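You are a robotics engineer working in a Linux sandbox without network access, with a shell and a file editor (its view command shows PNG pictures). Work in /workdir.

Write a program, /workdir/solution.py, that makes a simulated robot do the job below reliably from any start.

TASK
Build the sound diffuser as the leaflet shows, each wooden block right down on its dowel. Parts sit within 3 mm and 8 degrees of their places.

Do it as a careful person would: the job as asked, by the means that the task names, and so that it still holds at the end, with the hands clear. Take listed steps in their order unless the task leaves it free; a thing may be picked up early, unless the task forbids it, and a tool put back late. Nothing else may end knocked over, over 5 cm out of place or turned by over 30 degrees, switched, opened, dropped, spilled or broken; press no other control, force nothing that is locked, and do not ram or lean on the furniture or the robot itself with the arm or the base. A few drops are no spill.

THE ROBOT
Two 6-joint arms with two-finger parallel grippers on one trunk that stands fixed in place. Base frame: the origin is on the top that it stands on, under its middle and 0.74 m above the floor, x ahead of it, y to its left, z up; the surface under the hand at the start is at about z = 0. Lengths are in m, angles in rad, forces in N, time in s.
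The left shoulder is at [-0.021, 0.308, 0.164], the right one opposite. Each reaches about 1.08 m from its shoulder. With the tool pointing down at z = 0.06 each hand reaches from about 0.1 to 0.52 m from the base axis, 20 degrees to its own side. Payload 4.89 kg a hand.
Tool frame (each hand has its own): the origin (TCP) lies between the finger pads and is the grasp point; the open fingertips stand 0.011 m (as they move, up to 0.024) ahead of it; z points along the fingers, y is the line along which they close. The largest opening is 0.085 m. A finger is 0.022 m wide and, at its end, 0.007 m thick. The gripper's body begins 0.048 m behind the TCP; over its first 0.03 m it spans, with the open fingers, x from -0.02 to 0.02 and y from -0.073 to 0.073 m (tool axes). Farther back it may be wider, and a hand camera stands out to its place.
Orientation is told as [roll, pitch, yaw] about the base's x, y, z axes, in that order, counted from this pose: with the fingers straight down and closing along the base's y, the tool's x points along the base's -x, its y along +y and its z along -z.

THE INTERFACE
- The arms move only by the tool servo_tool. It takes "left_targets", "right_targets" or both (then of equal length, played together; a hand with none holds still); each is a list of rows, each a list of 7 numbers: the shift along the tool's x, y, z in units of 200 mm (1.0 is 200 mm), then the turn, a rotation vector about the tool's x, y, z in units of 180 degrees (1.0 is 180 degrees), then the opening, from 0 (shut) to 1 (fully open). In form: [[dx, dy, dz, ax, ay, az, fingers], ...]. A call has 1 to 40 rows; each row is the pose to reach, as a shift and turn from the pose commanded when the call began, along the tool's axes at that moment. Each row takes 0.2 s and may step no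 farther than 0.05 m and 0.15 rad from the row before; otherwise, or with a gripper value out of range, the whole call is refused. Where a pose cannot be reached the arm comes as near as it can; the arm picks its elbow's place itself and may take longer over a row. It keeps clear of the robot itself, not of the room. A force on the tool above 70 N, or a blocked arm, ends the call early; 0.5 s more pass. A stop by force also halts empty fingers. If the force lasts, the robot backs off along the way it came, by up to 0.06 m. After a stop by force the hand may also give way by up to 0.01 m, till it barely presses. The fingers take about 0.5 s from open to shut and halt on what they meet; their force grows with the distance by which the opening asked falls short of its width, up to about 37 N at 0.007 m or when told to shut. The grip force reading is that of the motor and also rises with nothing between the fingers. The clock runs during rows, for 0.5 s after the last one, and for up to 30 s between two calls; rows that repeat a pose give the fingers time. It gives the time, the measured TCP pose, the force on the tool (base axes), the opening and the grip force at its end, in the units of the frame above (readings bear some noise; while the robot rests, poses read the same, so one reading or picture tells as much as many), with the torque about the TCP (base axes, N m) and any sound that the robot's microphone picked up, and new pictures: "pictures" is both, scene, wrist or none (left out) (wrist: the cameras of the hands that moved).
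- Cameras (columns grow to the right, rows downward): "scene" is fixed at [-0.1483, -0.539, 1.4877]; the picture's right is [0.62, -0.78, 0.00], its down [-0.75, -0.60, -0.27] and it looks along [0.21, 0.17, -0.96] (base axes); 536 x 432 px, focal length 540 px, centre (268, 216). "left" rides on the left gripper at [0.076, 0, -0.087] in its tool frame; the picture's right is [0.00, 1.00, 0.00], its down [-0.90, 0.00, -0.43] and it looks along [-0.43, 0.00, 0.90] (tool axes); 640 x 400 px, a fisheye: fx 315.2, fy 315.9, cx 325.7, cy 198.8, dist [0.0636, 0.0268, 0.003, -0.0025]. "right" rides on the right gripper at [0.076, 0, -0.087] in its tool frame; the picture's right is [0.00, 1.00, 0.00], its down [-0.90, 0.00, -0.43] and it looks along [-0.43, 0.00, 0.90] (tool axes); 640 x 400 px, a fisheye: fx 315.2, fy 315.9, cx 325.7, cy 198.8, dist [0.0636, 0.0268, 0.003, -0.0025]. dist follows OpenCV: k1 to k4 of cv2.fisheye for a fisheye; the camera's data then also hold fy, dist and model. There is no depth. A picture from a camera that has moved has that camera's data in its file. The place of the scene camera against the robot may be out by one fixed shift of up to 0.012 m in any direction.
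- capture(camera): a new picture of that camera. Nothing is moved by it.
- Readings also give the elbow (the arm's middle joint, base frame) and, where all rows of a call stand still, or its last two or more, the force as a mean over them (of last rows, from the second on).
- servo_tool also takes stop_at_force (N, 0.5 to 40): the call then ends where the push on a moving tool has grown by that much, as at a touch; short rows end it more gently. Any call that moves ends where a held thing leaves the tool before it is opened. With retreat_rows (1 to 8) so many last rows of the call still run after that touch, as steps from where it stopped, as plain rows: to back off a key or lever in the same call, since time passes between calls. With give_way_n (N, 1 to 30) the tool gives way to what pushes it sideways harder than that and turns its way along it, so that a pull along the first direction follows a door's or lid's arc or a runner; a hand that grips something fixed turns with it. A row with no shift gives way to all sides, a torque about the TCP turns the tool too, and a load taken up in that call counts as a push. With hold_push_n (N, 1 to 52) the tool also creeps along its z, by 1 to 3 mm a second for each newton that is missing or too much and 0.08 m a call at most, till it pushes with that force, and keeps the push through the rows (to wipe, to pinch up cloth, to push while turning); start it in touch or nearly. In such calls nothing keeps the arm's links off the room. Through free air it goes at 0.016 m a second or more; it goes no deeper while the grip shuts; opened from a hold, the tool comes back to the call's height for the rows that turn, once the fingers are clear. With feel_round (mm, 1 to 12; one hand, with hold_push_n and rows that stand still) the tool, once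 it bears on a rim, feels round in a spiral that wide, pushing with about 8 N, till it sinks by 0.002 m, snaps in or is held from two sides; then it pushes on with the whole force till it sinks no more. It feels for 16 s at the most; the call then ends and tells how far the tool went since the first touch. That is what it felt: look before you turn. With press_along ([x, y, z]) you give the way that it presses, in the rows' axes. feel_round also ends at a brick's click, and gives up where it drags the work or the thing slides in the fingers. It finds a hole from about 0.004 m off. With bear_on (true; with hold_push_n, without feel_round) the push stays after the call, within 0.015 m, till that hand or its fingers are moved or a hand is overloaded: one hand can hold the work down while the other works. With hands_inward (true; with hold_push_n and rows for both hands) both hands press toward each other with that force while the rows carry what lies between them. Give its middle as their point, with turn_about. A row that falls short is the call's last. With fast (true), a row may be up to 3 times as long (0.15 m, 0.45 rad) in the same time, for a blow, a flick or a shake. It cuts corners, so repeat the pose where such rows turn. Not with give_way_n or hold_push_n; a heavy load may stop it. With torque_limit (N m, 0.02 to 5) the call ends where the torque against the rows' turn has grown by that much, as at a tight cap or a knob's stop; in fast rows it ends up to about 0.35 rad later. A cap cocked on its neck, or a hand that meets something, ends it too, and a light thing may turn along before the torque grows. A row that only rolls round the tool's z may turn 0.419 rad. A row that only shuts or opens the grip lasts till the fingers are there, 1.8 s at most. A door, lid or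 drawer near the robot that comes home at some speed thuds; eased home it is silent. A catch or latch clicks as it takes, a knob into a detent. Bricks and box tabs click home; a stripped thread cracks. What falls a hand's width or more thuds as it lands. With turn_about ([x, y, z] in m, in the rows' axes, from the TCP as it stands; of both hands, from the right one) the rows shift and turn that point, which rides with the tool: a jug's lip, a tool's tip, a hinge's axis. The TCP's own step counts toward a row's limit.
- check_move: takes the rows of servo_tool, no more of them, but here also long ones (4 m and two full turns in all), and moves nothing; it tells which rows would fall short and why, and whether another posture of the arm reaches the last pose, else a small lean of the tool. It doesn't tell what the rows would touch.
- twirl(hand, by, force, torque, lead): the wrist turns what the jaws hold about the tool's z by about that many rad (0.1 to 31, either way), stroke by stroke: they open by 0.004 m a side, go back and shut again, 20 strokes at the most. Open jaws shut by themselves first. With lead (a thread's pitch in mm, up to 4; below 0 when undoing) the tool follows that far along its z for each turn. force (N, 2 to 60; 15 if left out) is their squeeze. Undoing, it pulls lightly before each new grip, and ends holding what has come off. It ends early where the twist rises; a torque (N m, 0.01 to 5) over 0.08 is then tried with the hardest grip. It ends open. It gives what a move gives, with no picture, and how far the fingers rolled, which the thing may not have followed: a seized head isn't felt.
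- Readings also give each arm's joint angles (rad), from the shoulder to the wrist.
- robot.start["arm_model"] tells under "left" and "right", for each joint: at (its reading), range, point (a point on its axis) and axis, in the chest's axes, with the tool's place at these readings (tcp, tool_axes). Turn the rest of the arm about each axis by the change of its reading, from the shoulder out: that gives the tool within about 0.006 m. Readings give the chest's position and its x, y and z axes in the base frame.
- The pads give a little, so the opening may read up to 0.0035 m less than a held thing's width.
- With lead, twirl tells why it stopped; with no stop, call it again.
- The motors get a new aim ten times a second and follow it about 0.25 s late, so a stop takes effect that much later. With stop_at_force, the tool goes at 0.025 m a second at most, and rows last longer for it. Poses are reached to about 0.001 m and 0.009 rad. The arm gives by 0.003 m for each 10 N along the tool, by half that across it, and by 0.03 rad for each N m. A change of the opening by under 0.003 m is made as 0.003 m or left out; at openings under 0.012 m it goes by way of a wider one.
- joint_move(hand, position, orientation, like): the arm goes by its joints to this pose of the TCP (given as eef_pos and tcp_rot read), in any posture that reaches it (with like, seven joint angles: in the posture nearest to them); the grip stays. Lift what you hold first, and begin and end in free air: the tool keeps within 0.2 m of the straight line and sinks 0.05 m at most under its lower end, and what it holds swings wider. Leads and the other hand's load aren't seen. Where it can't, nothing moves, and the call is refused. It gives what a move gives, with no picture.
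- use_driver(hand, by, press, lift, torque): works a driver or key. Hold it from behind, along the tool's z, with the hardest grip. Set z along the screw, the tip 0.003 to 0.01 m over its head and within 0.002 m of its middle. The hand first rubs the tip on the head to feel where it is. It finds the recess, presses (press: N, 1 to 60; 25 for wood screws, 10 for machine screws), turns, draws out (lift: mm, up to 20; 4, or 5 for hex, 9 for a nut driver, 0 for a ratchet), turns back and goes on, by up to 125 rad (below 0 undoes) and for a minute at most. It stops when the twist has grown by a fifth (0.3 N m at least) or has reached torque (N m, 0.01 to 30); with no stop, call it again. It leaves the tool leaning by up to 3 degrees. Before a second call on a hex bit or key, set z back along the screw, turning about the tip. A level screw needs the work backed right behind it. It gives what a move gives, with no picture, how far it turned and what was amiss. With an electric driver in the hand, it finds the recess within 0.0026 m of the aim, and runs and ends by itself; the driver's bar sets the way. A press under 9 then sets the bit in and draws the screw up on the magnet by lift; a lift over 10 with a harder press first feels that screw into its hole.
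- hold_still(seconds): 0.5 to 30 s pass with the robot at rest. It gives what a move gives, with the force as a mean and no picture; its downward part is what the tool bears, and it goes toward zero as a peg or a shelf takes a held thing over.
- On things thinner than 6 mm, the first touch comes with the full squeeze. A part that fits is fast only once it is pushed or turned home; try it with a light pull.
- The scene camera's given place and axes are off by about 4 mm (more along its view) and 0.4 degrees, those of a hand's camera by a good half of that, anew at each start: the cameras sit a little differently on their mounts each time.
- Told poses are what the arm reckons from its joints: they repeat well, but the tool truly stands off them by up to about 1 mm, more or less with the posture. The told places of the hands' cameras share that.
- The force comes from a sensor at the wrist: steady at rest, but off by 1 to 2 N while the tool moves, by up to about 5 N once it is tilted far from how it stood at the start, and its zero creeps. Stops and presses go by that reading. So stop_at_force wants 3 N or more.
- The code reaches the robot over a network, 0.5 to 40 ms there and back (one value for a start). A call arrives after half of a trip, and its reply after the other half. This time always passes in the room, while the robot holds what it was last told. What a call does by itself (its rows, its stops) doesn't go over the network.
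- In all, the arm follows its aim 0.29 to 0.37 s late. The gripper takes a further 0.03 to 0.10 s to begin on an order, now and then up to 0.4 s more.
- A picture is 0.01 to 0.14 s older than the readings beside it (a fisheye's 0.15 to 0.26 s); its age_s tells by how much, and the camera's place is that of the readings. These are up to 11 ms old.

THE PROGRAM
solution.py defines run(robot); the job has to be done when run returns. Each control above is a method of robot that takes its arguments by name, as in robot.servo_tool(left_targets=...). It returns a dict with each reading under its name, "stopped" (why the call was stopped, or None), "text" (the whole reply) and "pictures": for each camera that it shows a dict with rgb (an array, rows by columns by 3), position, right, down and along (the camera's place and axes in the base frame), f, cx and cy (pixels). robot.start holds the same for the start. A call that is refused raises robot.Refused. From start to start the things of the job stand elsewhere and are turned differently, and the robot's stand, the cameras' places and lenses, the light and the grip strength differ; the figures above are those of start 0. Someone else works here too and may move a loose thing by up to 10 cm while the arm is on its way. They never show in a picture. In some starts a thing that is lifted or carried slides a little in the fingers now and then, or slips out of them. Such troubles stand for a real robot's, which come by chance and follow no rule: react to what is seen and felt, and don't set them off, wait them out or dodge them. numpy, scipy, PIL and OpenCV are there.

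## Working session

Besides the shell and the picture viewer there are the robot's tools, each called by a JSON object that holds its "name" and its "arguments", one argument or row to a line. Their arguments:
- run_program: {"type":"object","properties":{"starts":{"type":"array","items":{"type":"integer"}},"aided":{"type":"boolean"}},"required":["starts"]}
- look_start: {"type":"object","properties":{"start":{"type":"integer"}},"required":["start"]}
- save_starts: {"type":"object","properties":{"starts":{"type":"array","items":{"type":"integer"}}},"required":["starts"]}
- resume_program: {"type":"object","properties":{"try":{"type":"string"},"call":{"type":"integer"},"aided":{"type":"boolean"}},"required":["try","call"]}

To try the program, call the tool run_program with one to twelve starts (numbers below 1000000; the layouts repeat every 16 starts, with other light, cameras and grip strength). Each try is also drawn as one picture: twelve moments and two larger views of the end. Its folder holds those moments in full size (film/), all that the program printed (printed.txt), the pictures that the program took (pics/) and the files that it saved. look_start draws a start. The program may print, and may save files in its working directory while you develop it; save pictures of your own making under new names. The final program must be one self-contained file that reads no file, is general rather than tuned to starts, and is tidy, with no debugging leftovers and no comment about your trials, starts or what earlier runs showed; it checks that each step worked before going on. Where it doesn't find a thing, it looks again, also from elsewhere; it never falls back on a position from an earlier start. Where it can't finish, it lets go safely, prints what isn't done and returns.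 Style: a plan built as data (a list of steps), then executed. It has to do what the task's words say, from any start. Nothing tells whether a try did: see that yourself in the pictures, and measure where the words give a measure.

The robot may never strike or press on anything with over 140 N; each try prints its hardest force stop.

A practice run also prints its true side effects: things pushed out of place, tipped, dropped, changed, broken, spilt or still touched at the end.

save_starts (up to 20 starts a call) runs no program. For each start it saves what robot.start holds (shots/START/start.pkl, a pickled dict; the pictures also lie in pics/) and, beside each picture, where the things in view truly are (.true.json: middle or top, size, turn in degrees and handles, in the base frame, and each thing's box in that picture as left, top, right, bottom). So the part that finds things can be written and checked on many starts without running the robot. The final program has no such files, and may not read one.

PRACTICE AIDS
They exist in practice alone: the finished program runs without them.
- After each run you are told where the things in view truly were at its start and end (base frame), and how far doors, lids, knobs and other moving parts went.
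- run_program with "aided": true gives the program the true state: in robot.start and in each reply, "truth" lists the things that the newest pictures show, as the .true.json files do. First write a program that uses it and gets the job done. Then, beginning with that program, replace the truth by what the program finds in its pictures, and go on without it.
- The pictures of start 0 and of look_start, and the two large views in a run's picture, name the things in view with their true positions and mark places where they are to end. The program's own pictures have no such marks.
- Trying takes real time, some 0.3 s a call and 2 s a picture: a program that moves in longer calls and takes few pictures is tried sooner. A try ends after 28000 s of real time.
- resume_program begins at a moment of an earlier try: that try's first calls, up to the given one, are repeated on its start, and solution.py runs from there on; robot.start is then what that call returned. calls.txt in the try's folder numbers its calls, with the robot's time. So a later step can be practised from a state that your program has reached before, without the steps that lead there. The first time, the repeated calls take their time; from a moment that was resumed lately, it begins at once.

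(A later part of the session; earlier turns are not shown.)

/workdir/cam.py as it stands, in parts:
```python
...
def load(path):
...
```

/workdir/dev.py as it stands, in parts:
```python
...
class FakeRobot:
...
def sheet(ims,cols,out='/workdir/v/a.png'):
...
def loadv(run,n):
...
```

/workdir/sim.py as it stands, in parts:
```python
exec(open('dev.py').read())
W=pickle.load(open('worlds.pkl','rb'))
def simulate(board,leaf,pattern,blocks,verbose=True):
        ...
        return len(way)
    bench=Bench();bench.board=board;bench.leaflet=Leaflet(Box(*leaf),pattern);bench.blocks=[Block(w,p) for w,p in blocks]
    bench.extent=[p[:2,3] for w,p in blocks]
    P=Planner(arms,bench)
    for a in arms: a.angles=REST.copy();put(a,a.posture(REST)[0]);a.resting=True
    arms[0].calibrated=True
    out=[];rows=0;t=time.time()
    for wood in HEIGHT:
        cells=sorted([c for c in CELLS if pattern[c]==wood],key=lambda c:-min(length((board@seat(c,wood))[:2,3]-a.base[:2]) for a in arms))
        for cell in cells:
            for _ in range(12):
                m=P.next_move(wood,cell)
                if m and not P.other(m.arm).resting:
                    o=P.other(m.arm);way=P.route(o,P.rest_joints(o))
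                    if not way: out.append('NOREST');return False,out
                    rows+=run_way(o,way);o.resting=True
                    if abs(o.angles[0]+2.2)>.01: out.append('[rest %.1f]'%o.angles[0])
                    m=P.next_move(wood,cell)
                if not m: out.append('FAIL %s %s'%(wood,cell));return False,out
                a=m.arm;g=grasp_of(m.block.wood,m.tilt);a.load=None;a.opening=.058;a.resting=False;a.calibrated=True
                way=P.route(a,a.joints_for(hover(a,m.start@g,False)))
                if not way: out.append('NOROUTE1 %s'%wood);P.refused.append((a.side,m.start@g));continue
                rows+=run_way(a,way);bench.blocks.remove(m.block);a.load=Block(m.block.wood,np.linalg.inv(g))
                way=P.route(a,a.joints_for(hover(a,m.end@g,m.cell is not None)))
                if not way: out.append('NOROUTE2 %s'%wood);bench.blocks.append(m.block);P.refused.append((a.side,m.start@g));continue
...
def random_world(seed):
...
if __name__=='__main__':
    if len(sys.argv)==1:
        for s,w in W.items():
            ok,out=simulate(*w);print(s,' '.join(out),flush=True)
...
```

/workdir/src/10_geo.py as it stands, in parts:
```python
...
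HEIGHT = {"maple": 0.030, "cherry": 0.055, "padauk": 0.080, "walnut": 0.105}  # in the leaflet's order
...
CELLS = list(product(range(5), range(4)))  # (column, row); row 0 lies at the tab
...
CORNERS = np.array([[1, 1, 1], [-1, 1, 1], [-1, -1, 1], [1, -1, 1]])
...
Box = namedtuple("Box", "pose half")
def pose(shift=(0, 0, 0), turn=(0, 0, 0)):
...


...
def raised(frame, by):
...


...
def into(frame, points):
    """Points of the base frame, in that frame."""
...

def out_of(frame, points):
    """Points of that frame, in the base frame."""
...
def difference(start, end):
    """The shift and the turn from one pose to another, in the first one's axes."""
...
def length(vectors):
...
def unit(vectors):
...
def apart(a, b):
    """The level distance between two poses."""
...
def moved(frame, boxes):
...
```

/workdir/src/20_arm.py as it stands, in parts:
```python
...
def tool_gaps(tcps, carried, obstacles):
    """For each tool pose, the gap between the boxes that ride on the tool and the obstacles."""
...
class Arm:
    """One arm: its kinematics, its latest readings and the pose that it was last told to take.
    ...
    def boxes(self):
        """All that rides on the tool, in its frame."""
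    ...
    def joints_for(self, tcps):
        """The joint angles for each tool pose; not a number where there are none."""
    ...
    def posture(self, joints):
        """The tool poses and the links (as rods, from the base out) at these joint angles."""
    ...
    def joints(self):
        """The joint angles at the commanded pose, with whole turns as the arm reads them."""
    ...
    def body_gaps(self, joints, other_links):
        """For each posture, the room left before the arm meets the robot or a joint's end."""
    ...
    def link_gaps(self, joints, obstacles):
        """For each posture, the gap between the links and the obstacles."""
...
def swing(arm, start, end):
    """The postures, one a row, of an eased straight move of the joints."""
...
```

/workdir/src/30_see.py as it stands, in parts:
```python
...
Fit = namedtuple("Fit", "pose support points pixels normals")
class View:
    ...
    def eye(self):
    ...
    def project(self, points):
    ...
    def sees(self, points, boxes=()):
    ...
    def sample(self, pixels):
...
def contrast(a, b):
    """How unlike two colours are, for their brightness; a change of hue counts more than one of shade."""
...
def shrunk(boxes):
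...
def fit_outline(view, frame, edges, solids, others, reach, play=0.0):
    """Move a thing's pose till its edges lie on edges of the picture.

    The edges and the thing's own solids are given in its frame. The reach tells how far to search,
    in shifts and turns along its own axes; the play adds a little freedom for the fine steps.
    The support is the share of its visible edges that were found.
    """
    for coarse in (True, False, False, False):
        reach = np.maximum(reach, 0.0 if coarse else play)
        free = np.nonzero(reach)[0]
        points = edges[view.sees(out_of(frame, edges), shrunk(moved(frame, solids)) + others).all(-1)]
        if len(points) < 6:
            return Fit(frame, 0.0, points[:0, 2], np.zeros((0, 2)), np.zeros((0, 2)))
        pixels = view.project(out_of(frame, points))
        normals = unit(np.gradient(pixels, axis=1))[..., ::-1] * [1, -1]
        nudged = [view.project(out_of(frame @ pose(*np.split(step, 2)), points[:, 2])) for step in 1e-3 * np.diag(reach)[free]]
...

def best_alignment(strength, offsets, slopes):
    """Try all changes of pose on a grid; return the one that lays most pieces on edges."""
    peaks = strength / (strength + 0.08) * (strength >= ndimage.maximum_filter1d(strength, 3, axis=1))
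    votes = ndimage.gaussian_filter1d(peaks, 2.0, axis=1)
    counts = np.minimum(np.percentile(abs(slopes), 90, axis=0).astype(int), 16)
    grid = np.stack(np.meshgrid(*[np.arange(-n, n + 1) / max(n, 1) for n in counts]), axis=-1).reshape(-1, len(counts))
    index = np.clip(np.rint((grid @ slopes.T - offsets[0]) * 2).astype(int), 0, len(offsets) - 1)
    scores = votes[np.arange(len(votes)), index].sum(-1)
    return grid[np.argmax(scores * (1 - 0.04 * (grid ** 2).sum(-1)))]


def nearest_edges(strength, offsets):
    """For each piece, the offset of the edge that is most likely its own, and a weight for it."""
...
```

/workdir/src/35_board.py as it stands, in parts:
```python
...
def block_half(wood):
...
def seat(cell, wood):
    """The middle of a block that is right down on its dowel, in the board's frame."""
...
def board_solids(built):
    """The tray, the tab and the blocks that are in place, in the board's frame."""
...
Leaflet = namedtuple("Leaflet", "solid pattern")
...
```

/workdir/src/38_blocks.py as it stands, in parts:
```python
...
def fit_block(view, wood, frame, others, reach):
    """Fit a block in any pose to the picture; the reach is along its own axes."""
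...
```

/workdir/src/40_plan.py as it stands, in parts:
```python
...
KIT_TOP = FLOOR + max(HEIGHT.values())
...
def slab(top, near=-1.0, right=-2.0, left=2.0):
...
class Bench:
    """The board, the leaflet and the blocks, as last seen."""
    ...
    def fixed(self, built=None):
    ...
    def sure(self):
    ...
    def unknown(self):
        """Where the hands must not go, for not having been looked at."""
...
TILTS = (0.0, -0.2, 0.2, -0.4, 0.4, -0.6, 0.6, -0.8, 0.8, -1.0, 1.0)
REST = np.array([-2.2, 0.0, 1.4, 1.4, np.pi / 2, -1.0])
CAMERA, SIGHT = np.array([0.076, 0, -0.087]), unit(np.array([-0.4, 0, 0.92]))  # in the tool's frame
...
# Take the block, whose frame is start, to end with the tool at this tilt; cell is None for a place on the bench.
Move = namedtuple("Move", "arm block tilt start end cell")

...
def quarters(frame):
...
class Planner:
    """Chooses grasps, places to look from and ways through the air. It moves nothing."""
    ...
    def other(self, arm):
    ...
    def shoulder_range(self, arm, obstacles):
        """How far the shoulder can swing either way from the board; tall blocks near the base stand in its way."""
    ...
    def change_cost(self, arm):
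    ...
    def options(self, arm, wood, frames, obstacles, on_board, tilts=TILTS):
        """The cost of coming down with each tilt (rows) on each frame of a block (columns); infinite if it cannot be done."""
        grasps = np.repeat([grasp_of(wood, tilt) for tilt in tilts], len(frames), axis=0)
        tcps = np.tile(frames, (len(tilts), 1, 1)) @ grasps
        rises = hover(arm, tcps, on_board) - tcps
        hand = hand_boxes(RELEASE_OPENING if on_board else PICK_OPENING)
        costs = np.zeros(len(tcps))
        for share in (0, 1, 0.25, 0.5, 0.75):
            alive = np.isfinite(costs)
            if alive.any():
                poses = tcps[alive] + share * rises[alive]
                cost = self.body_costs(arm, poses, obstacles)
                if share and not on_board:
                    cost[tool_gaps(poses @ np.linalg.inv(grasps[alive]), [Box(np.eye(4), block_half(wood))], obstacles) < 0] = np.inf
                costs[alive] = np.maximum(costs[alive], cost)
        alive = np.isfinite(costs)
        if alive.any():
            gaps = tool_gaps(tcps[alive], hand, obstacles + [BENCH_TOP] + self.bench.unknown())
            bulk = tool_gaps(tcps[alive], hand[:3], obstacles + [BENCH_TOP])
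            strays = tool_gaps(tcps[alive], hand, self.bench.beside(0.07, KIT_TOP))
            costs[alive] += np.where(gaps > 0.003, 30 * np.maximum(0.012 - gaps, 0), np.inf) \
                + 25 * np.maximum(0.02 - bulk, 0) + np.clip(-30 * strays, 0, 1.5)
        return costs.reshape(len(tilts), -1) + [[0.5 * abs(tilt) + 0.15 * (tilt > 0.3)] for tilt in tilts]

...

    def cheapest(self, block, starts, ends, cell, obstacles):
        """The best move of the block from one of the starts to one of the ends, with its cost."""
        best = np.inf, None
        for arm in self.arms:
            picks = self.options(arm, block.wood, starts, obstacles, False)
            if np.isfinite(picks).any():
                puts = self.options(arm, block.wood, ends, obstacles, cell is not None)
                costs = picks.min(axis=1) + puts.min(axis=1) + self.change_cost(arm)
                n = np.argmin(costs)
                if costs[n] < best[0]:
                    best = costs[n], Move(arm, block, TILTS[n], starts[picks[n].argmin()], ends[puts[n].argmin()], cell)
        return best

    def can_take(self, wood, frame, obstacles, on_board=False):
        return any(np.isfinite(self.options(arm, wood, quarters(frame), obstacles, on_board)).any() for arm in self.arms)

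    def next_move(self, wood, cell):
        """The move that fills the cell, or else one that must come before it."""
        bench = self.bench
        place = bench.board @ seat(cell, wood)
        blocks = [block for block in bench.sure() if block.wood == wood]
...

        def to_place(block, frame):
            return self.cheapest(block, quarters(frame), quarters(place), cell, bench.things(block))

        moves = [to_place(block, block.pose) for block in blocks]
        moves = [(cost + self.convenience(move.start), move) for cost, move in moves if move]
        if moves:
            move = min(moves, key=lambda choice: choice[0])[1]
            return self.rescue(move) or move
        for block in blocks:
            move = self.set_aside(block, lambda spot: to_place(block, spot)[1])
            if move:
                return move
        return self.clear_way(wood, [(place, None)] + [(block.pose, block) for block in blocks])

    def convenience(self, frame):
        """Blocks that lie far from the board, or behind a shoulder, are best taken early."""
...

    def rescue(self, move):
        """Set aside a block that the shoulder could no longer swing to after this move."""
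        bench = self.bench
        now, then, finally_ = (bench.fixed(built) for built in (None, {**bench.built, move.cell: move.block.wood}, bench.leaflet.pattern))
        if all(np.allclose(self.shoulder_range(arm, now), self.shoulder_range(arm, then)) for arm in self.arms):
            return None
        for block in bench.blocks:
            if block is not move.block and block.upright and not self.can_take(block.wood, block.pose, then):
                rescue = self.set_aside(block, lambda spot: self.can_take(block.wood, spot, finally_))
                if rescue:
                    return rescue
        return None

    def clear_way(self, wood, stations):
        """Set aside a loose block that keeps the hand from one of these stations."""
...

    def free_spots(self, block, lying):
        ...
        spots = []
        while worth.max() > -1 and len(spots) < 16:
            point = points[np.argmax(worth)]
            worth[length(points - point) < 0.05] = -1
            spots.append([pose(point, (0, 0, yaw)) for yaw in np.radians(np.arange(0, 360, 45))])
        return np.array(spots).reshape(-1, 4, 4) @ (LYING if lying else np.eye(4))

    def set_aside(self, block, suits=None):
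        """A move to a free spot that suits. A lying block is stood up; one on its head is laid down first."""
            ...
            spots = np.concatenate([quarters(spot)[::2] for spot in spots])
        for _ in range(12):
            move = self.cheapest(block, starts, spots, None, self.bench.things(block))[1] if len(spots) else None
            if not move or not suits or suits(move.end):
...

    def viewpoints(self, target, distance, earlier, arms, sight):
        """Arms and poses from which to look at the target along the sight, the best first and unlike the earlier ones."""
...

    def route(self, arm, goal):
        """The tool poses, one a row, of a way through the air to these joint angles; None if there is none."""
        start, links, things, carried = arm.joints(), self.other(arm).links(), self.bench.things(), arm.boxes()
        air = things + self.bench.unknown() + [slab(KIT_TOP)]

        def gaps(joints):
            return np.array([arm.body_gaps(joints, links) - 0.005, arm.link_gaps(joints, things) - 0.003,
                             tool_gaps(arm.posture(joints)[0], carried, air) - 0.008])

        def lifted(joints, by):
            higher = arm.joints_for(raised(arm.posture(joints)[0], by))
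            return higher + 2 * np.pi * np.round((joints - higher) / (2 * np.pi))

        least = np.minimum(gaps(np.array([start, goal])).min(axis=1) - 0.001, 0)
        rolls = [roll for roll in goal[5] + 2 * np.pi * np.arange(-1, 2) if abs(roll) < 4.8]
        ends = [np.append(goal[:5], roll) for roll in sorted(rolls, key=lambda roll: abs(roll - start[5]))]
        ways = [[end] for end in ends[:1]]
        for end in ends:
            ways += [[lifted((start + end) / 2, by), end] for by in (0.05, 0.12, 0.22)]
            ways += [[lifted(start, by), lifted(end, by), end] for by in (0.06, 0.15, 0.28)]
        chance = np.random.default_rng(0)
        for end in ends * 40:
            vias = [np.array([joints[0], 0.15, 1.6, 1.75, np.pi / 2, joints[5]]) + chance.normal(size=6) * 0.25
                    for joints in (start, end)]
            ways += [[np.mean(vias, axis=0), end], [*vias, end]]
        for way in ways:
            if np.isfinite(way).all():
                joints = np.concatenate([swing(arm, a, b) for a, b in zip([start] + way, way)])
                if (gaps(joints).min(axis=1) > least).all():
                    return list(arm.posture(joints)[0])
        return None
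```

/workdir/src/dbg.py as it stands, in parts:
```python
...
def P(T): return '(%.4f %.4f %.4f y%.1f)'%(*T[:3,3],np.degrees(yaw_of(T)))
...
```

```bash
cd /workdir; cat > t25.py <<'E'
exec(open('sim.py').read().split("if __name__")[0])
def plot(ws,S=700):
    ims=[]
    for s in ws:
        board,leaf,pattern,blocks=W[s]
        im=Image.new('RGB',(int(1.5*S),int(.75*S)),'white');d=ImageDraw.Draw(im)
        px=lambda p:((.55-p[1])*S,(.63-p[0])*S)
        def rect(b,col,fill=None): d.polygon([px(p) for p in out_of(b.pose,CORNERS*b.half*[1,1,0])],outline=col,fill=fill)
        C=dict(maple='khaki',cherry='orange',padauk='red',walnut='black')
        for b in moved(board,board_solids({})): rect(b,'teal')
        for c,w in pattern.items(): rect(Box(board@seat(c,w),block_half(w)),C[w]);d.text(px((board@seat(c,w))[:3,3]+[.008,.012,0]),'%d%d'%c,fill=C[w])
        for w,p in blocks: rect(Box(p,block_half(w)),C[w],C[w])
        for y in(-.42,.42):
            for r in(.075,.2):
                a,b=px((.06+r,y+r)),px((.06-r,y-r));d.ellipse((*a,*b),outline='blue')
        d.text((4,4),str(s),fill='black');ims.append(im.resize((700,350),Image.LANCZOS))
    sheet(ims,2)
plot([int(a) for a in sys.argv[1:]])
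E
python3 t25.py 3 12 11 1
```

```text
(no output)
```

View /workdir/v/a.png

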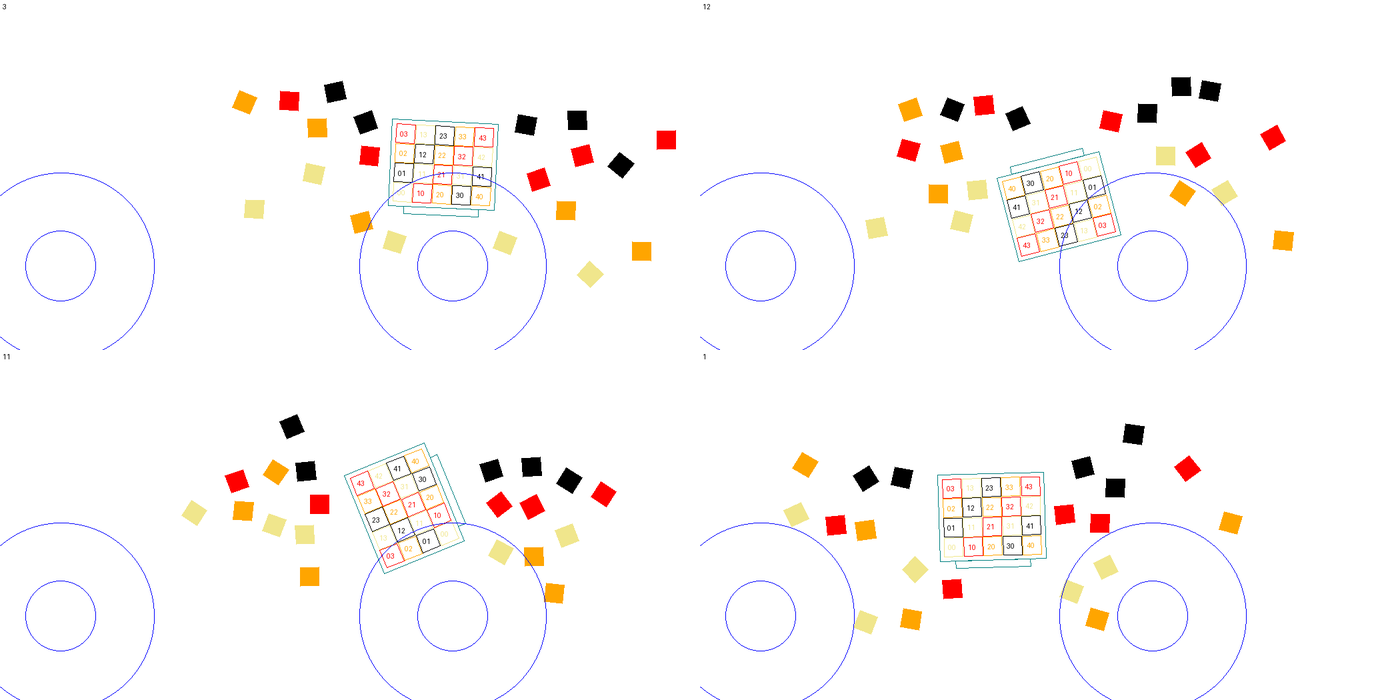

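```bash
cd /workdir; cp -r src /tmp/src_old; python3 - <<'E'
s=open('src/40_plan.py').read()
s=s.replace("REST = np.array([-2.2, 0.0, 1.4, 1.4, np.pi / 2, -1.0])","REST = np.array([-2.0, -0.1, 0.9, 0.8, np.pi / 2, -1.0])  # nearly upright, out of the other arm's way")
s=s.replace('''    def next_move(self, wood, cell):''','''    def next_cell(self, wood):
        """The free cell of this wood to fill first: going backward, the one that best bears being last drops out."""
        bench = self.bench
        cells = [cell for cell in CELLS if bench.leaflet.pattern[cell] == wood and cell not in bench.built]

        def cost_if_last(cell):
            place = bench.board @ seat(cell, wood)
            obstacles = bench.fixed({**bench.built, **{other: wood for other in cells if other != cell}})
            return min(self.options(arm, wood, quarters(place), obstacles, True).min() + 5 * apart(place, pose(arm.base))
                       for arm in self.arms)

        while len(cells) > 1:
            cells.remove(min(cells, key=cost_if_last))
        return cells[0]

    def next_move(self, wood, cell):''')
a=s.index("    def route(self")
s=s[:a]+'''    def route(self, arm, goal):
        """The tool poses, one a row, of a way through the air to these joint angles; None if there is none."""
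        start, links, things, carried = arm.joints(), self.other(arm).links(), self.bench.things(), arm.boxes()
        air = things + self.bench.unknown() + [slab(KIT_TOP)]

        def gaps(joints):
            return np.array([arm.body_gaps(joints, links) - 0.005, arm.link_gaps(joints, things) - 0.003,
                             tool_gaps(arm.posture(joints)[0], carried, air) - 0.008]).T

        def postures(way):
            return np.concatenate([swing(arm, a, b) for a, b in zip(way, way[1:])])

        def clear(way):
            return np.isfinite(way).all() and (gaps(postures(way)) > least).all()

        def lifted(joints, by):
            higher = arm.joints_for(raised(arm.posture(joints)[0], by))
            return higher + 2 * np.pi * np.round((joints - higher) / (2 * np.pi))

        def ways():
            rolls = [roll for roll in goal[5] + 2 * np.pi * np.arange(-1, 2) if abs(roll) < 4.8]
            ends = [np.append(goal[:5], roll) for roll in sorted(rolls, key=lambda roll: abs(roll - start[5]))]
            for end in ends:
                yield [start, end]
                yield from ([start, lifted((start + end) / 2, by), end] for by in (0.05, 0.12, 0.22))
                yield from ([start, lifted(start, by), lifted(end, by), end] for by in (0.06, 0.15, 0.28))
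            chance = np.random.default_rng(0)
            vias = np.array([start, *ends])[chance.integers(len(ends) + 1, size=(2, 1500))]
            vias = vias[0] + (vias[1] - vias[0]) * chance.random((1500, 1))
            vias += chance.normal(size=(1500, 6)) * chance.random((1500, 1)) * [0.6, 0.5, 0.6, 0.6, 0.5, 0.8]
            vias = vias[(gaps(vias) > 0).all(axis=1) & (length(arm.joints_for(arm.posture(vias)[0])[:, :5] - vias[:, :5]) < 0.01)]
            yield from joined_trees([[start]], [[end] for end in ends], vias[:300], clear)

        least = np.minimum(gaps(np.array([start, goal])).min(axis=0) - 0.001, 0)
        return next((list(arm.posture(postures(way))[0]) for way in ways() if clear(way)), None)


def joined_trees(outward, inward, vias, clear):
    """Grow two trees of ways through the vias; yield a whole way whenever they meet."""
    for via in vias:
        grown = []
        for tree in (outward, inward):
            nearest = sorted(tree, key=lambda way: length(way[-1] - via) + 0.3 * len(way))[:2]
            way = next((way + [via] for way in nearest if clear([way[-1], via])), None)
            if way:
                tree.append(way)
                grown.append(way)
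        if len(grown) == 2:
            yield grown[0] + grown[1][-2::-1]


'''
open('src/40_plan.py','w').write(s)
s=open('sim.py').read()
s=s.replace('''        cells=sorted([c for c in CELLS if pattern[c]==wood],key=lambda c:-min(length((board@seat(c,wood))[:2,3]-a.base[:2]) for a in arms))
        for cell in cells:
''','''        for k in range(5):
            cell=P.next_cell(wood)
''').replace("o.angles[0]+2.2","o.angles[0]-REST[0]")
s=s.replace('''    if len(sys.argv)==1:
        for s,w in W.items():''','''    if sys.argv[1]=='w':
        for s in map(int,sys.argv[2:]):
            w=W[s]''')
open('sim.py','w').write(s)
E
cat > simall.sh <<'E'
#!/bin/bash
export OMP_NUM_THREADS=1
python3 sim.py w 0 1 2 3 4 5 6 7 > o0 & python3 sim.py w 8 9 10 11 12 13 14 15 > o1; wait; cat o0 o1
E
chmod +x simall.sh; ./simall.sh
```

```text
0 m m m m-2 p> c-2> m-4 c c c c-2 c-6 p p p p p w w w w w-2 rows 1120 t 24
1 m m m-4 m-2 p+2> p> m-4 c c c c+2 p> c-6 p p p p p+2 w w w w w rows 1073 t 27
2 m m-2 m-2 c> m+8 p> p-2> m-4 c c-6 c c-6 c-2 p-2 p p+2 p p w w-6 w w-4 w-6 rows 1060 t 28
3 m m-2 m+6 m-2 m-4 c c c c-4 c-4 p-2 p-2 p p-2 p-2 w-6 w-6 w FAIL walnut (1, 2)
4 m-2 m-4 m m m-6 c c-2 c c c-6 p p p-2 p p w w w w w rows 945 t 19
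5 m m-2 m m-2 m-2 c c-2 c c-4 c-2 p p p-4 p p-4 w-4 w-4 w-4 w-10 w rows 1114 t 15
6 m m m-2 m-4 m+4 c c-2 c c-4 c+6 p p p p p-2 w w w w w rows 836 t 22
7 m m m m m+4 c c-4 c c c-6 p p p p p w w w w w rows 905 t 22
8 m m m+4 m-2 m-2 c c-2 c c-2 c-4 p p p p p-2 w+2 w-10 w-4 w-4 w rows 885 t 17
9 m-4 m+6 m-2 m-4 mL c c-2 c c-2 p> c-2 p p p p p w w w w w rows 1177 t 25
10 m m m-2 mL-4> m+2 p> c-2> m-4 c c c-2 c c> c-4 p p p p p-4 w-2 w-4 w-4 w w+2 rows 1339 t 23
11 m m m+2 m-2 p> p> c+2> m-4 c-2 c c c w> c-2 p p p p w> p+2 w w-2 w w+8> w w-10> w-4 rows 1242 t 27
12 m+2 m m-2 m+2 p> w> m+4 c c-4 c c+2 c-2 p p-2 p p w> p-4 w w w-2 w-2 w-8 rows 1076 t 23
13 m m+6 m m-2 m+2 c c c c+2 c-4 p p p p p w w-2 w w w-2 rows 933 t 16
14 m-2 m m-2 mL cL> mL-2 cL cL cL cL c-2 p p p p p w w w w w rows 1162 t 26
15 m m m-2 m-6 m-2 c c-4 c c-2 c-2 p p p p p-2 w-6 w-6 w-4 w-4 w rows 1016 t 18
```

```bash
cd /workdir; cat > t26.py <<'E'
exec(open('sim.py').read().split("if __name__")[0])
s=int(sys.argv[1]);board,leaf,pattern,blocks=W[s]
arms=[Arm(FakeRobot(0),k) for k in('right','left')]
bench=Bench();bench.board=board;bench.leaflet=Leaflet(Box(*leaf),pattern);bench.extent=[p[:2,3] for w,p in blocks]
P=Planner(arms,bench)
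base={c:w for c,w in pattern.items() if w!='walnut'};cells=[c for c in CELLS if pattern[c]=='walnut']
for cell in cells:
    for name,built in [('none',[])]+[(str(o),[o]) for o in cells if o!=cell]+[('all',[o for o in cells if o!=cell])]:
        bench.built={**base,**{o:'walnut' for o in built}};ob=bench.fixed()
        out=[]
        for a in arms:
            c=P.options(a,'walnut',quarters(board@seat(cell,'walnut')),ob,True);t,q=np.unravel_index(c.argmin(),c.shape)
            out.append('%s %.2f tilt %.1f n%d'%(a.side[0],c.min(),TILTS[t],np.isfinite(c).sum()))
        print(cell,name,out,np.round(P.shoulder_range(arms[0],ob),2))
E
python3 t26.py 3
```

```text
(0, 1) none ['r 0.03 tilt 0.0 n19', 'l 0.25 tilt -0.2 n4'] [-0.6   3.14]
(0, 1) (1, 2) ['r 0.12 tilt 0.0 n16', 'l 0.44 tilt -0.2 n2'] [-0.6   3.14]
(0, 1) (2, 3) ['r 0.03 tilt 0.0 n19', 'l 0.25 tilt -0.2 n4'] [-0.6   3.14]
(0, 1) (3, 0) ['r 0.03 tilt 0.0 n19', 'l 0.25 tilt -0.2 n4'] [-0.6   3.14]
(0, 1) (4, 1) ['r 0.03 tilt 0.0 n19', 'l 0.25 tilt -0.2 n4'] [-0.6   3.14]
(0, 1) all ['r 0.12 tilt 0.0 n16', 'l 0.44 tilt -0.2 n2'] [-0.6   3.14]
(1, 2) none ['r 0.03 tilt 0.0 n25', 'l 0.10 tilt -0.2 n12'] [-0.6   3.14]
(1, 2) (0, 1) ['r 0.12 tilt 0.0 n19', 'l 0.17 tilt -0.2 n6'] [-0.6   3.14]
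(1, 2) (2, 3) ['r 0.12 tilt 0.0 n22', 'l 0.29 tilt -0.2 n12'] [-0.6   3.14]
(1, 2) (3, 0) ['r 0.03 tilt 0.0 n25', 'l 0.10 tilt -0.2 n12'] [-0.6   3.14]
(1, 2) (4, 1) ['r 0.03 tilt 0.0 n25', 'l 0.10 tilt -0.2 n12'] [-0.6   3.14]
(1, 2) all ['r 0.12 tilt 0.0 n16', 'l 0.29 tilt -0.2 n6'] [-0.6   3.14]
(2, 3) none ['r 0.04 tilt 0.0 n24', 'l 0.10 tilt -0.2 n10'] [-0.6   3.14]
(2, 3) (0, 1) ['r 0.04 tilt 0.0 n24', 'l 0.10 tilt -0.2 n10'] [-0.6   3.14]
(2, 3) (1, 2) ['r 0.13 tilt 0.0 n18', 'l 0.29 tilt -0.2 n4'] [-0.6   3.14]
(2, 3) (3, 0) ['r 0.04 tilt 0.0 n24', 'l 0.10 tilt -0.2 n10'] [-0.6   3.14]
(2, 3) (4, 1) ['r 0.04 tilt 0.0 n24', 'l 0.10 tilt -0.2 n10'] [-0.6   3.14]
(2, 3) all ['r 0.13 tilt 0.0 n18', 'l 0.29 tilt -0.2 n4'] [-0.6   3.14]
(3, 0) none ['r 0.62 tilt -0.6 n12', 'l inf tilt 0.0 n0'] [-0.6   3.14]
(3, 0) (0, 1) ['r 0.62 tilt -0.6 n9', 'l inf tilt 0.0 n0'] [-0.6   3.14]
(3, 0) (1, 2) ['r 0.62 tilt -0.6 n12', 'l inf tilt 0.0 n0'] [-0.6   3.14]
(3, 0) (2, 3) ['r 0.71 tilt -0.6 n10', 'l inf tilt 0.0 n0'] [-0.6   3.14]
(3, 0) (4, 1) ['r 0.80 tilt -0.6 n7', 'l inf tilt 0.0 n0'] [-0.6   3.14]
(3, 0) all ['r 0.87 tilt 0.4 n4', 'l inf tilt 0.0 n0'] [-0.6   3.14]
(4, 1) none ['r 0.55 tilt -0.4 n13', 'l inf tilt 0.0 n0'] [-0.6   3.14]
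(4, 1) (0, 1) ['r 0.55 tilt -0.4 n12', 'l inf tilt 0.0 n0'] [-0.6   3.14]
(4, 1) (1, 2) ['r 0.55 tilt -0.4 n11', 'l inf tilt 0.0 n0'] [-0.6   3.14]
(4, 1) (2, 3) ['r 0.55 tilt -0.4 n13', 'l inf tilt 0.0 n0'] [-0.6   3.14]
(4, 1) (3, 0) ['r 0.69 tilt -0.8 n8', 'l inf tilt 0.0 n0'] [-0.6   3.14]
(4, 1) all ['r 0.69 tilt -0.8 n8', 'l inf tilt 0.0 n0'] [-0.6   3.14]
```

```bash
cd /workdir; sed -i 's/if not m: out.append(.FAIL %s %s.%(wood,cell));return False,out/if not m: out.append("FAIL %s %s"%(wood,cell));STATE[:]=[P,bench,arms];return False,out/; s/^W=pickle.load/STATE=[]\nW=pickle.load/' sim.py; cat > t27.py <<'E'
exec(open('sim.py').read().split("if __name__")[0])
w=W[int(sys.argv[1])] if len(sys.argv)==2 else random_world(int(sys.argv[2]))
print(simulate(*w));P,bench,arms=STATE
print('range',np.round(P.shoulder_range(arms[0],bench.things()),2),'board',bench.board[:2,3])
for b in bench.blocks:
    print(b.wood,b.pose[:2,3].round(3))
    for a in arms:
        c=P.options(a,b.wood,quarters(b.pose),bench.things(b),False).min(1);c2=P.options(a,b.wood,quarters(b.pose),bench.fixed(),False).min(1)
        print('  ',a.side[0],{t:round(x,2) for t,x in zip(TILTS,c.tolist()) if x<99},'| alone',{t:round(x,2) for t,x in zip(TILTS,c2.tolist()) if x<99})
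E
python3 t27.py 3
```

```text
(False, ['m', 'm-2', 'm+6', 'm-2', 'm-4', 'c', 'c', 'c', 'c-4', 'c-4', 'p-2', 'p-2', 'p', 'p-2', 'p-2', 'w-6', 'w-6', 'w', 'FAIL walnut (1, 2)'])
range [-0.6   3.14] board [ 0.2766 -0.4   ]
walnut [ 0.372 -0.687]
   r {} | alone {}
   l {} | alone {}
walnut [ 0.276 -0.781]
   r {} | alone {}
   l {} | alone {}
```

```bash
cd /workdir; python3 - <<'E'
s=open('src/40_plan.py').read()
a=s.index("    def cheapest(self");b=s.index("    def can_take(")
s=s[:a]+'''    def moves(self, block, starts, ends, cell=None):
        """The moves that bring the block from one of the starts to each of the ends, the cheapest first."""
        moves, obstacles = [], self.bench.things(block)
        for arm in self.arms:
            picks = self.options(arm, block.wood, starts, obstacles, False)
            if np.isfinite(picks).any() and len(ends):
                costs = picks.min(axis=1)[:, None] + self.options(arm, block.wood, ends, obstacles, cell is not None)
                moves += [Move(cost + self.change_cost(arm), arm, block, TILTS[n], starts[picks[n].argmin()], end, cell)
                          for end, cost, n in zip(ends, costs.min(axis=0), costs.argmin(axis=0)) if np.isfinite(cost)]
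        return sorted(moves, key=lambda move: move.cost)

'''+s[b:]
s=s.replace('"arm block tilt start end cell"','"cost arm block tilt start end cell"')
a=s.index("        def to_place(block, frame):");b=s.index("        return self.clear_way(wood, [(place")
s=s[:a]+'''        def to_place(block, frame):
            return self.moves(block, quarters(frame), quarters(place), cell)

        moves = [move for block in blocks for move in to_place(block, block.pose)]
        if moves:
            move = min(moves, key=lambda move: move.cost + self.convenience(move.start))
            return self.rescue(move) or move
        for block in blocks:
            move = self.set_aside(block, lambda spot: to_place(block, spot))
            if move:
                return move
'''+s[b:]
a=s.index("        for _ in range(12):\n            move = self.cheapest");b=s.index("    def viewpoints(")
s=s[:a]+'''        return next((move for move in self.moves(block, starts, spots) if not suits or suits(move.end)), None)

'''+s[b:]
s=s.replace("len(spots) < 16","len(spots) < 30").replace("np.arange(0, 360, 45)","np.arange(0, 360, 60)")
open('src/40_plan.py','w').write(s)
E
./simall.sh
```

```text
0 m m m m-2 p> c-2> m-4 c c c c-2 c-6 p p p p p w w w w w-2 rows 1120 t 21
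1 m m m-4 m-2 p+2> p> m-4 c c c c+2 p> c-6 p p p p p+2 w w w w w rows 1073 t 24
2 m m-2 m-2 c> m+8 p> p-2> m-4 c c-6 c c-6 c-2 p-2 p p+2 p p w w-6 w w-4 w-6 rows 1060 t 22
3 m m+2 m+6 m-2 m-4 c c c c-4 c-4 p-2 p-2 p p-2 w-6> p-2 w-6 w-6 w w FAIL walnut (0, 1)
4 m+2 m-4 m m m-6 c c-2 c c c-6 p p p-2 p p w w w w w rows 958 t 19
5 m m-2 m m-2 m-2 c c-2 c c-4 c-2 p p p-4 p p-4 w-4 w-4 w-4 w-10 w rows 1114 t 15
6 m m m-2 m-4 m+4 c c-2 c c-4 c+6 p p p p p+2 w w w w w rows 911 t 19
7 m m m m m+4 c c-4 c c c-6 p p p p p w w w w w rows 905 t 19
8 m m m+4 m+2 m-2 c c-2 c c+2 c-4 p p p p p-2 w+2 w-10 w-4 w-4 w rows 939 t 14
9 m-4 m+6 m-2 m-4 mL c c-2 c c-2 p> c+2 p p p p p w w w w w rows 1171 t 22
10 m m m+2 mL-4> m+2 p> c-2> m-4 c c c+2 c c> c-4 p p p p p-4 w+2 w-4 w-4 w w+2 rows 1189 t 21
11 m m m+2 m+2 p> p> c+2> m-4 c-2 c c c w> c-2 p p p p w> p+2 w w+2 w w+8> w w-10> w-4 rows 1254 t 28
12 m+2 m m+2 m+2 p> w> m+4 c c-4 c c+2 c-2 p p-2 p p w> p-4 w w w+2 w+2 w-8 rows 1068 t 22
13 m m+6 m m+2 m+2 c c c c+2 c-4 p p p p p w w-2 w w w-2 rows 956 t 15
14 m-2 m m-2 mL cL> mL-2 cL cL cL cL c-2 p p p p p w w w w w rows 1111 t 21
15 m m m-2 m-6 m-2 c c-4 c c-2 c-2 p p p p p-2 w-6 w-6 w-4 w-4 w rows 1016 t 15
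```

```bash
cd /workdir; sed -i 's/0.5 \* abs(tilt) + 0.15 \* (tilt > 0.3)/0.5 * abs(tilt) + 0.3 * max(tilt, 0)/' src/40_plan.py; cat > t28.py <<'E'
exec(open('sim.py').read().split("if __name__")[0])
_r=Planner.rescue
def rescue(self,move):
    b=self.bench;r=_r(self,move)
    then=b.fixed({**b.built,move.cell:move.block.wood})
    if move.block.wood in('padauk','walnut'): print(move.cell,move.block.wood,np.round(self.shoulder_range(self.arms[0],b.fixed()),2),np.round(self.shoulder_range(self.arms[0],then),2),[(x.wood,x.pose[:2,3].round(2)) for x in b.blocks if not self.can_take(x.wood,x.pose,then)],r and r.end[:2,3])
    return r
Planner.rescue=rescue
print(simulate(*W[int(sys.argv[1])]))
E
python3 t28.py 3
```

```text
(0, 3) padauk [-3.14  3.14] [-3.14  3.14] [] None
(4, 3) padauk [-3.14  3.14] [-3.14  3.14] [] None
(3, 2) padauk [-3.14  3.14] [-3.14  3.14] [] None
(2, 1) padauk [-3.14  3.14] [-1.05  3.14] [] None
(1, 0) padauk [-1.05  3.14] [-0.6   3.14] [('walnut', array([ 0.28, -0.78]))] [ 0.1619 -0.1582]
(1, 0) padauk [-1.05  3.14] [-0.6   3.14] [] None
(4, 1) walnut [-0.6   3.14] [-0.6   3.14] [] None
(3, 0) walnut [-0.6   3.14] [-0.6   3.14] [] None
(2, 3) walnut [-0.6   3.14] [-0.6   3.14] [('walnut', array([ 0.37, -0.69]))] None
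(1, 2) walnut [-0.6   3.14] [-0.6   3.14] [('walnut', array([ 0.37, -0.69]))] None
(False, ['m', 'm-2', 'm+6', 'm-2', 'm-4', 'c', 'c', 'c', 'c-4', 'c-4', 'p-2', 'p-2', 'p', 'p-2', 'w-6>', 'p-2', 'w-6', 'w-6', 'w', 'w', 'FAIL walnut (0, 1)'])
```

```bash
cd /workdir; python3 - <<'E'
s=open('src/40_plan.py').read()
a=s.index("    def rescue(self");b=s.index("    def clear_way(")
s=s[:a]+'''    def rescue(self, move):
        """Set aside a block that no arm could get at any more after this move."""
        bench = self.bench
        then, at_last = bench.fixed({**bench.built, move.cell: move.block.wood}), bench.fixed(bench.leaflet.pattern)
        for block in bench.sure():
            if block is not move.block and block.upright and not self.can_take(block.wood, block.pose, then):
                rescue = self.set_aside(block, lambda spot: self.can_take(block.wood, spot, at_last))
                if rescue:
                    return rescue
        return None

'''+s[b:]
open('src/40_plan.py','w').write(s)
E
./simall.sh; export OMP_NUM_THREADS=1; (timeout 380 python3 sim.py 0 14 > o0 &  timeout 380 python3 sim.py 14 28 > o1; wait; cat o0 o1)
```

```text
0 m m m m-2 p> c-2> m-4 c c c c-2 c-6 p p p p p w w w w w-2 rows 1120 t 29
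1 m m m-4 m-2 p+2> p> m-4 c c c c+2 p> c-6 p p p p p-2 w w w w w rows 1082 t 32
2 m m-2 m-2 c> m+8 p> p-2> m-4 c c-6 c c-6 c-2 p-2 p p p p w w-6 w w-4 w-6 rows 1055 t 30
3 m m-2 m+6 m-2 m-4 c c c c-4 c-4 p-2 p-2 p p-2 w-6> p-2 w-6 w-6 w-10> w w-6 w rows 1066 t 24
4 m-2 m-4 m m m-6 c c-2 c c c-6 p p p-2 p p w w w w w rows 945 t 28
5 m m-2 m m-2 m-2 c c-2 c c-4 c-2 p p p-4 p p-4 w-4 w-4 w-4 w-10 w rows 1114 t 23
6 m m m-2 m-4 m+4 c c-2 c c-4 c+6 p p p p p-2 w w w w w rows 836 t 28
7 m m m m m+4 c c-4 c c c-6 p p p p p w w w w w rows 905 t 29
8 m m+4 m-2 m-2 m-2 c c-2 c c-2 c-4 p p p p p-2 w-2 w-10 w-4 w-4 w rows 883 t 23
9 m-4 m-2 m+6 m-4 mL c c-2 c c-2 p> c-2 p p p p p w w w w w rows 1147 t 31
10 m m m-2 mL-4> m+2 p> c-2> m-4 c c c-2 c c> c-4 p p p p p-4 w-2 w-4 w-4 w w-2 rows 1315 t 29
11 m m m+2 m-2 p> p> c-2> m-4 c-2 c c c w> c-2 p p p p w> p-2 w w-2 w w+8> w w-10> w-4 rows 1218 t 37
12 m+2 m m-2 m-2 p> w> m+4 c c-4 c c-2 c-2 p p-2 p p w> p-4 w w w-2 w-2 w-8 rows 1066 t 31
13 m m+6 m m-2 m+2 c c c c-2 c-4 p p p p p w w-2 w w w-2 rows 903 t 24
14 m-2 m m-2 mL cL> mL-2 cL cL cL cL c-2 p p p p p w w w w w rows 1111 t 33
15 m m m-2 m-6 m-2 c c-4 c c-2 c-2 p p p p p-2 w-6 w-6 w-4 w-4 w rows 1016 t 25
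Still running in the background as job /tmp/bash_jobs.1000/2645d79b435c (pid 4310).
```

```bash
cd /workdir; cat o0 o1 | cut -c1-200; python3 - <<'E'
s=open('src/30_see.py').read()
a=s.index("    for coarse in (True, False, False, False):");b=s.index("def best_alignment")
s=s[:a]+'''    guess = frame
    for coarse in (True, False, False, False):
        reach = np.maximum(reach, 0.0 if coarse else play)
        free = np.nonzero(reach)[0]
        points = edges[view.sees(out_of(frame, edges), shrunk(moved(frame, solids)) + others).all(-1)]
        if len(points) < 6:
            return Fit(frame, 0.0, points[:0, 2], np.zeros((0, 2)), np.zeros((0, 2)))
        pixels = view.project(out_of(frame, points))
        normals = unit(np.gradient(pixels, axis=1))[..., ::-1] * [1, -1]
        nudged = [view.project(out_of(frame @ pose(*np.split(step, 2)), points[:, 2])) for step in 1e-3 * np.diag(reach)[free]]
        slopes = 1e3 * ((nudged - pixels[:, 2]) * normals[:, 2]).sum(-1).T  # pixels per whole reach
        span = min(abs(slopes).sum(-1).max() + 3, 45) if coarse else 3.5
        offsets = np.arange(-round(span) - 1, round(span) + 1.1, 0.5)
        profiles = view.sample(pixels[:, :, None] + offsets[:, None] * normals[:, :, None]).mean(1)
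        strength, offsets = contrast(profiles[:, 4:], profiles[:, :-4]), offsets[2:-2]
        if coarse:
            change = best_alignment(strength, offsets, slopes)
        else:
            found, weights = nearest_edges(strength, offsets)
            strayed = np.concatenate(difference(guess, frame))[free] / reach[free]
            change = np.zeros(len(free))
            for _ in range(8):
                trust = slopes.T * weights / (1 + ((slopes @ change - found) / 0.6) ** 2)
                change = np.linalg.solve(trust @ slopes + 0.2 * np.eye(len(free)), trust @ found - 0.2 * strayed)
        step = np.zeros(6)
        step[free] = change * reach[free]
        frame = frame @ pose(*np.split(step, 2))
    good = (weights > 0.42) & (abs(slopes @ change - found) < 0.9)
    marks = pixels[:, 2] + found[:, None] * normals[:, 2]
    return Fit(frame, good.mean(), points[good, 2], marks[good], normals[good, 2])


'''+s[b:]
open('src/30_see.py','w').write(s)
E
cat > t29.py <<'E'
exec(open('dev.py').read())
import collections
R=collections.defaultdict(list)
for run in sys.argv[1:]:
    prev=None
    for f in sorted(glob.glob(f'runs/{run}/v*.pkl')):
        n=int(f[-7:-4]);v,b=loadv(run,n)
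        first=v.load and not prev;prev=v.load
        if not first: continue
        fr=v.tcp@v.load.pose;w=v.load.wood
        tilt=np.arctan2(*(v.load.pose[[0,2],2]*[1,-1]))
        for name,reach in (('loose',(0.002, 0.002, 0.001, 0.003, 0.01, 0.01)),('stiff',(0.002, 0.002, 0.001, 0.001, 0.003, 0.004))):
            fit=fit_block(v,w,fr,[],reach)
            # express in tool-aligned upright axes
            d=into(v.tcp,out_of(fit.pose,np.array([0,0,-HEIGHT[w]/2])))-into(v.tcp,out_of(fr,np.array([0,0,-HEIGHT[w]/2])))
            t=Rotation.from_matrix(v.tcp[:3,:3].T@fit.pose[:3,:3]@fr[:3,:3].T@v.tcp[:3,:3]).as_rotvec()
            R[w,name].append((fit.support,*d*1e3,*t*1e3))
for k,r in R.items():
    r=np.array(r);print(k,len(r),'mean',r.mean(0).round(2),'sd',r.std(0).round(2))
E
python3 t29.py 009_start0 009_start5 009_start6 009_start14
```

```text
0 [ 0.29 -0.18] ok 0
1 [ 0.26 -0.27] m m m+10 p-2> c-4> m+10> m-2 FAIL maple (3, 1)
2 [ 0.28 -0.38] ok 2
3 [ 0.29 -0.47] ok 1
4 [ 0.35 -0.03] ok 1
5 [ 0.29 -0.09] ok 2
6 [ 0.26 -0.23] ok 1
7 [ 0.32 -0.21] ok 0
8 [ 0.3  -0.37] ok 0
9 [ 0.32 -0.06] ok 0
10 [ 0.28 -0.01] ok 2
11 [ 0.28 -0.06] ok 4
14 [ 0.3  -0.08] ok 1
15 [ 0.3  -0.17] ok 4
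16 [ 0.29 -0.22] ok 2
17 [ 0.27 -0.07] ok 1
18 [ 0.26 -0.32] ok 4
19 [ 0.27 -0.32] ok 1
20 [ 0.31 -0.37] ok 0
21 [ 0.29 -0.11] ok 1
22 [ 0.28 -0.02] ok 0
23 [ 0.29 -0.17] ok 1
24 [ 0.31 -0.34] ok 1
25 [ 0.31 -0.42] ok 3
('maple', 'loose') 20 mean [ 0.92 -0.02  0.29 -0.41  0.11 -3.13 -1.37] sd [0.06 0.69 0.45 0.68 0.51 8.61 2.98]
('maple', 'stiff') 20 mean [ 0.89  0.03  0.28 -0.41  0.01 -0.72 -0.66] sd [0.08 0.7  0.44 0.68 0.16 1.79 1.21]
('padauk', 'loose') 12 mean [ 0.97 -0.23  0.17  0.14  0.23  0.71  1.13] sd [0.03 0.48 0.24 0.6  2.8  4.35 3.89]
('padauk', 'stiff') 12 mean [ 0.96 -0.25  0.2   0.15 -0.03  0.27  0.31] sd [0.03 0.46 0.21 0.62 0.59 2.75 1.57]
('cherry', 'loose') 17 mean [ 0.93 -0.3   0.15  0.05  0.3   0.92 -0.41] sd [0.04 0.56 0.31 0.55 1.75 5.16 4.24]
('cherry', 'stiff') 17 mean [ 0.92 -0.31  0.16  0.06  0.09  0.53 -0.23] sd [0.06 0.55 0.3  0.57 0.48 2.29 1.63]
('walnut', 'loose') 10 mean [0.95 0.58 0.   0.29 2.38 4.31 1.11] sd [0.03 0.79 0.3  0.36 1.8  3.38 3.3 ]
('walnut', 'stiff') 10 mean [ 0.94  0.48  0.12  0.26  0.72  2.63 -0.2 ] sd [0.03 0.74 0.23 0.36 0.56 2.15 1.33]
```

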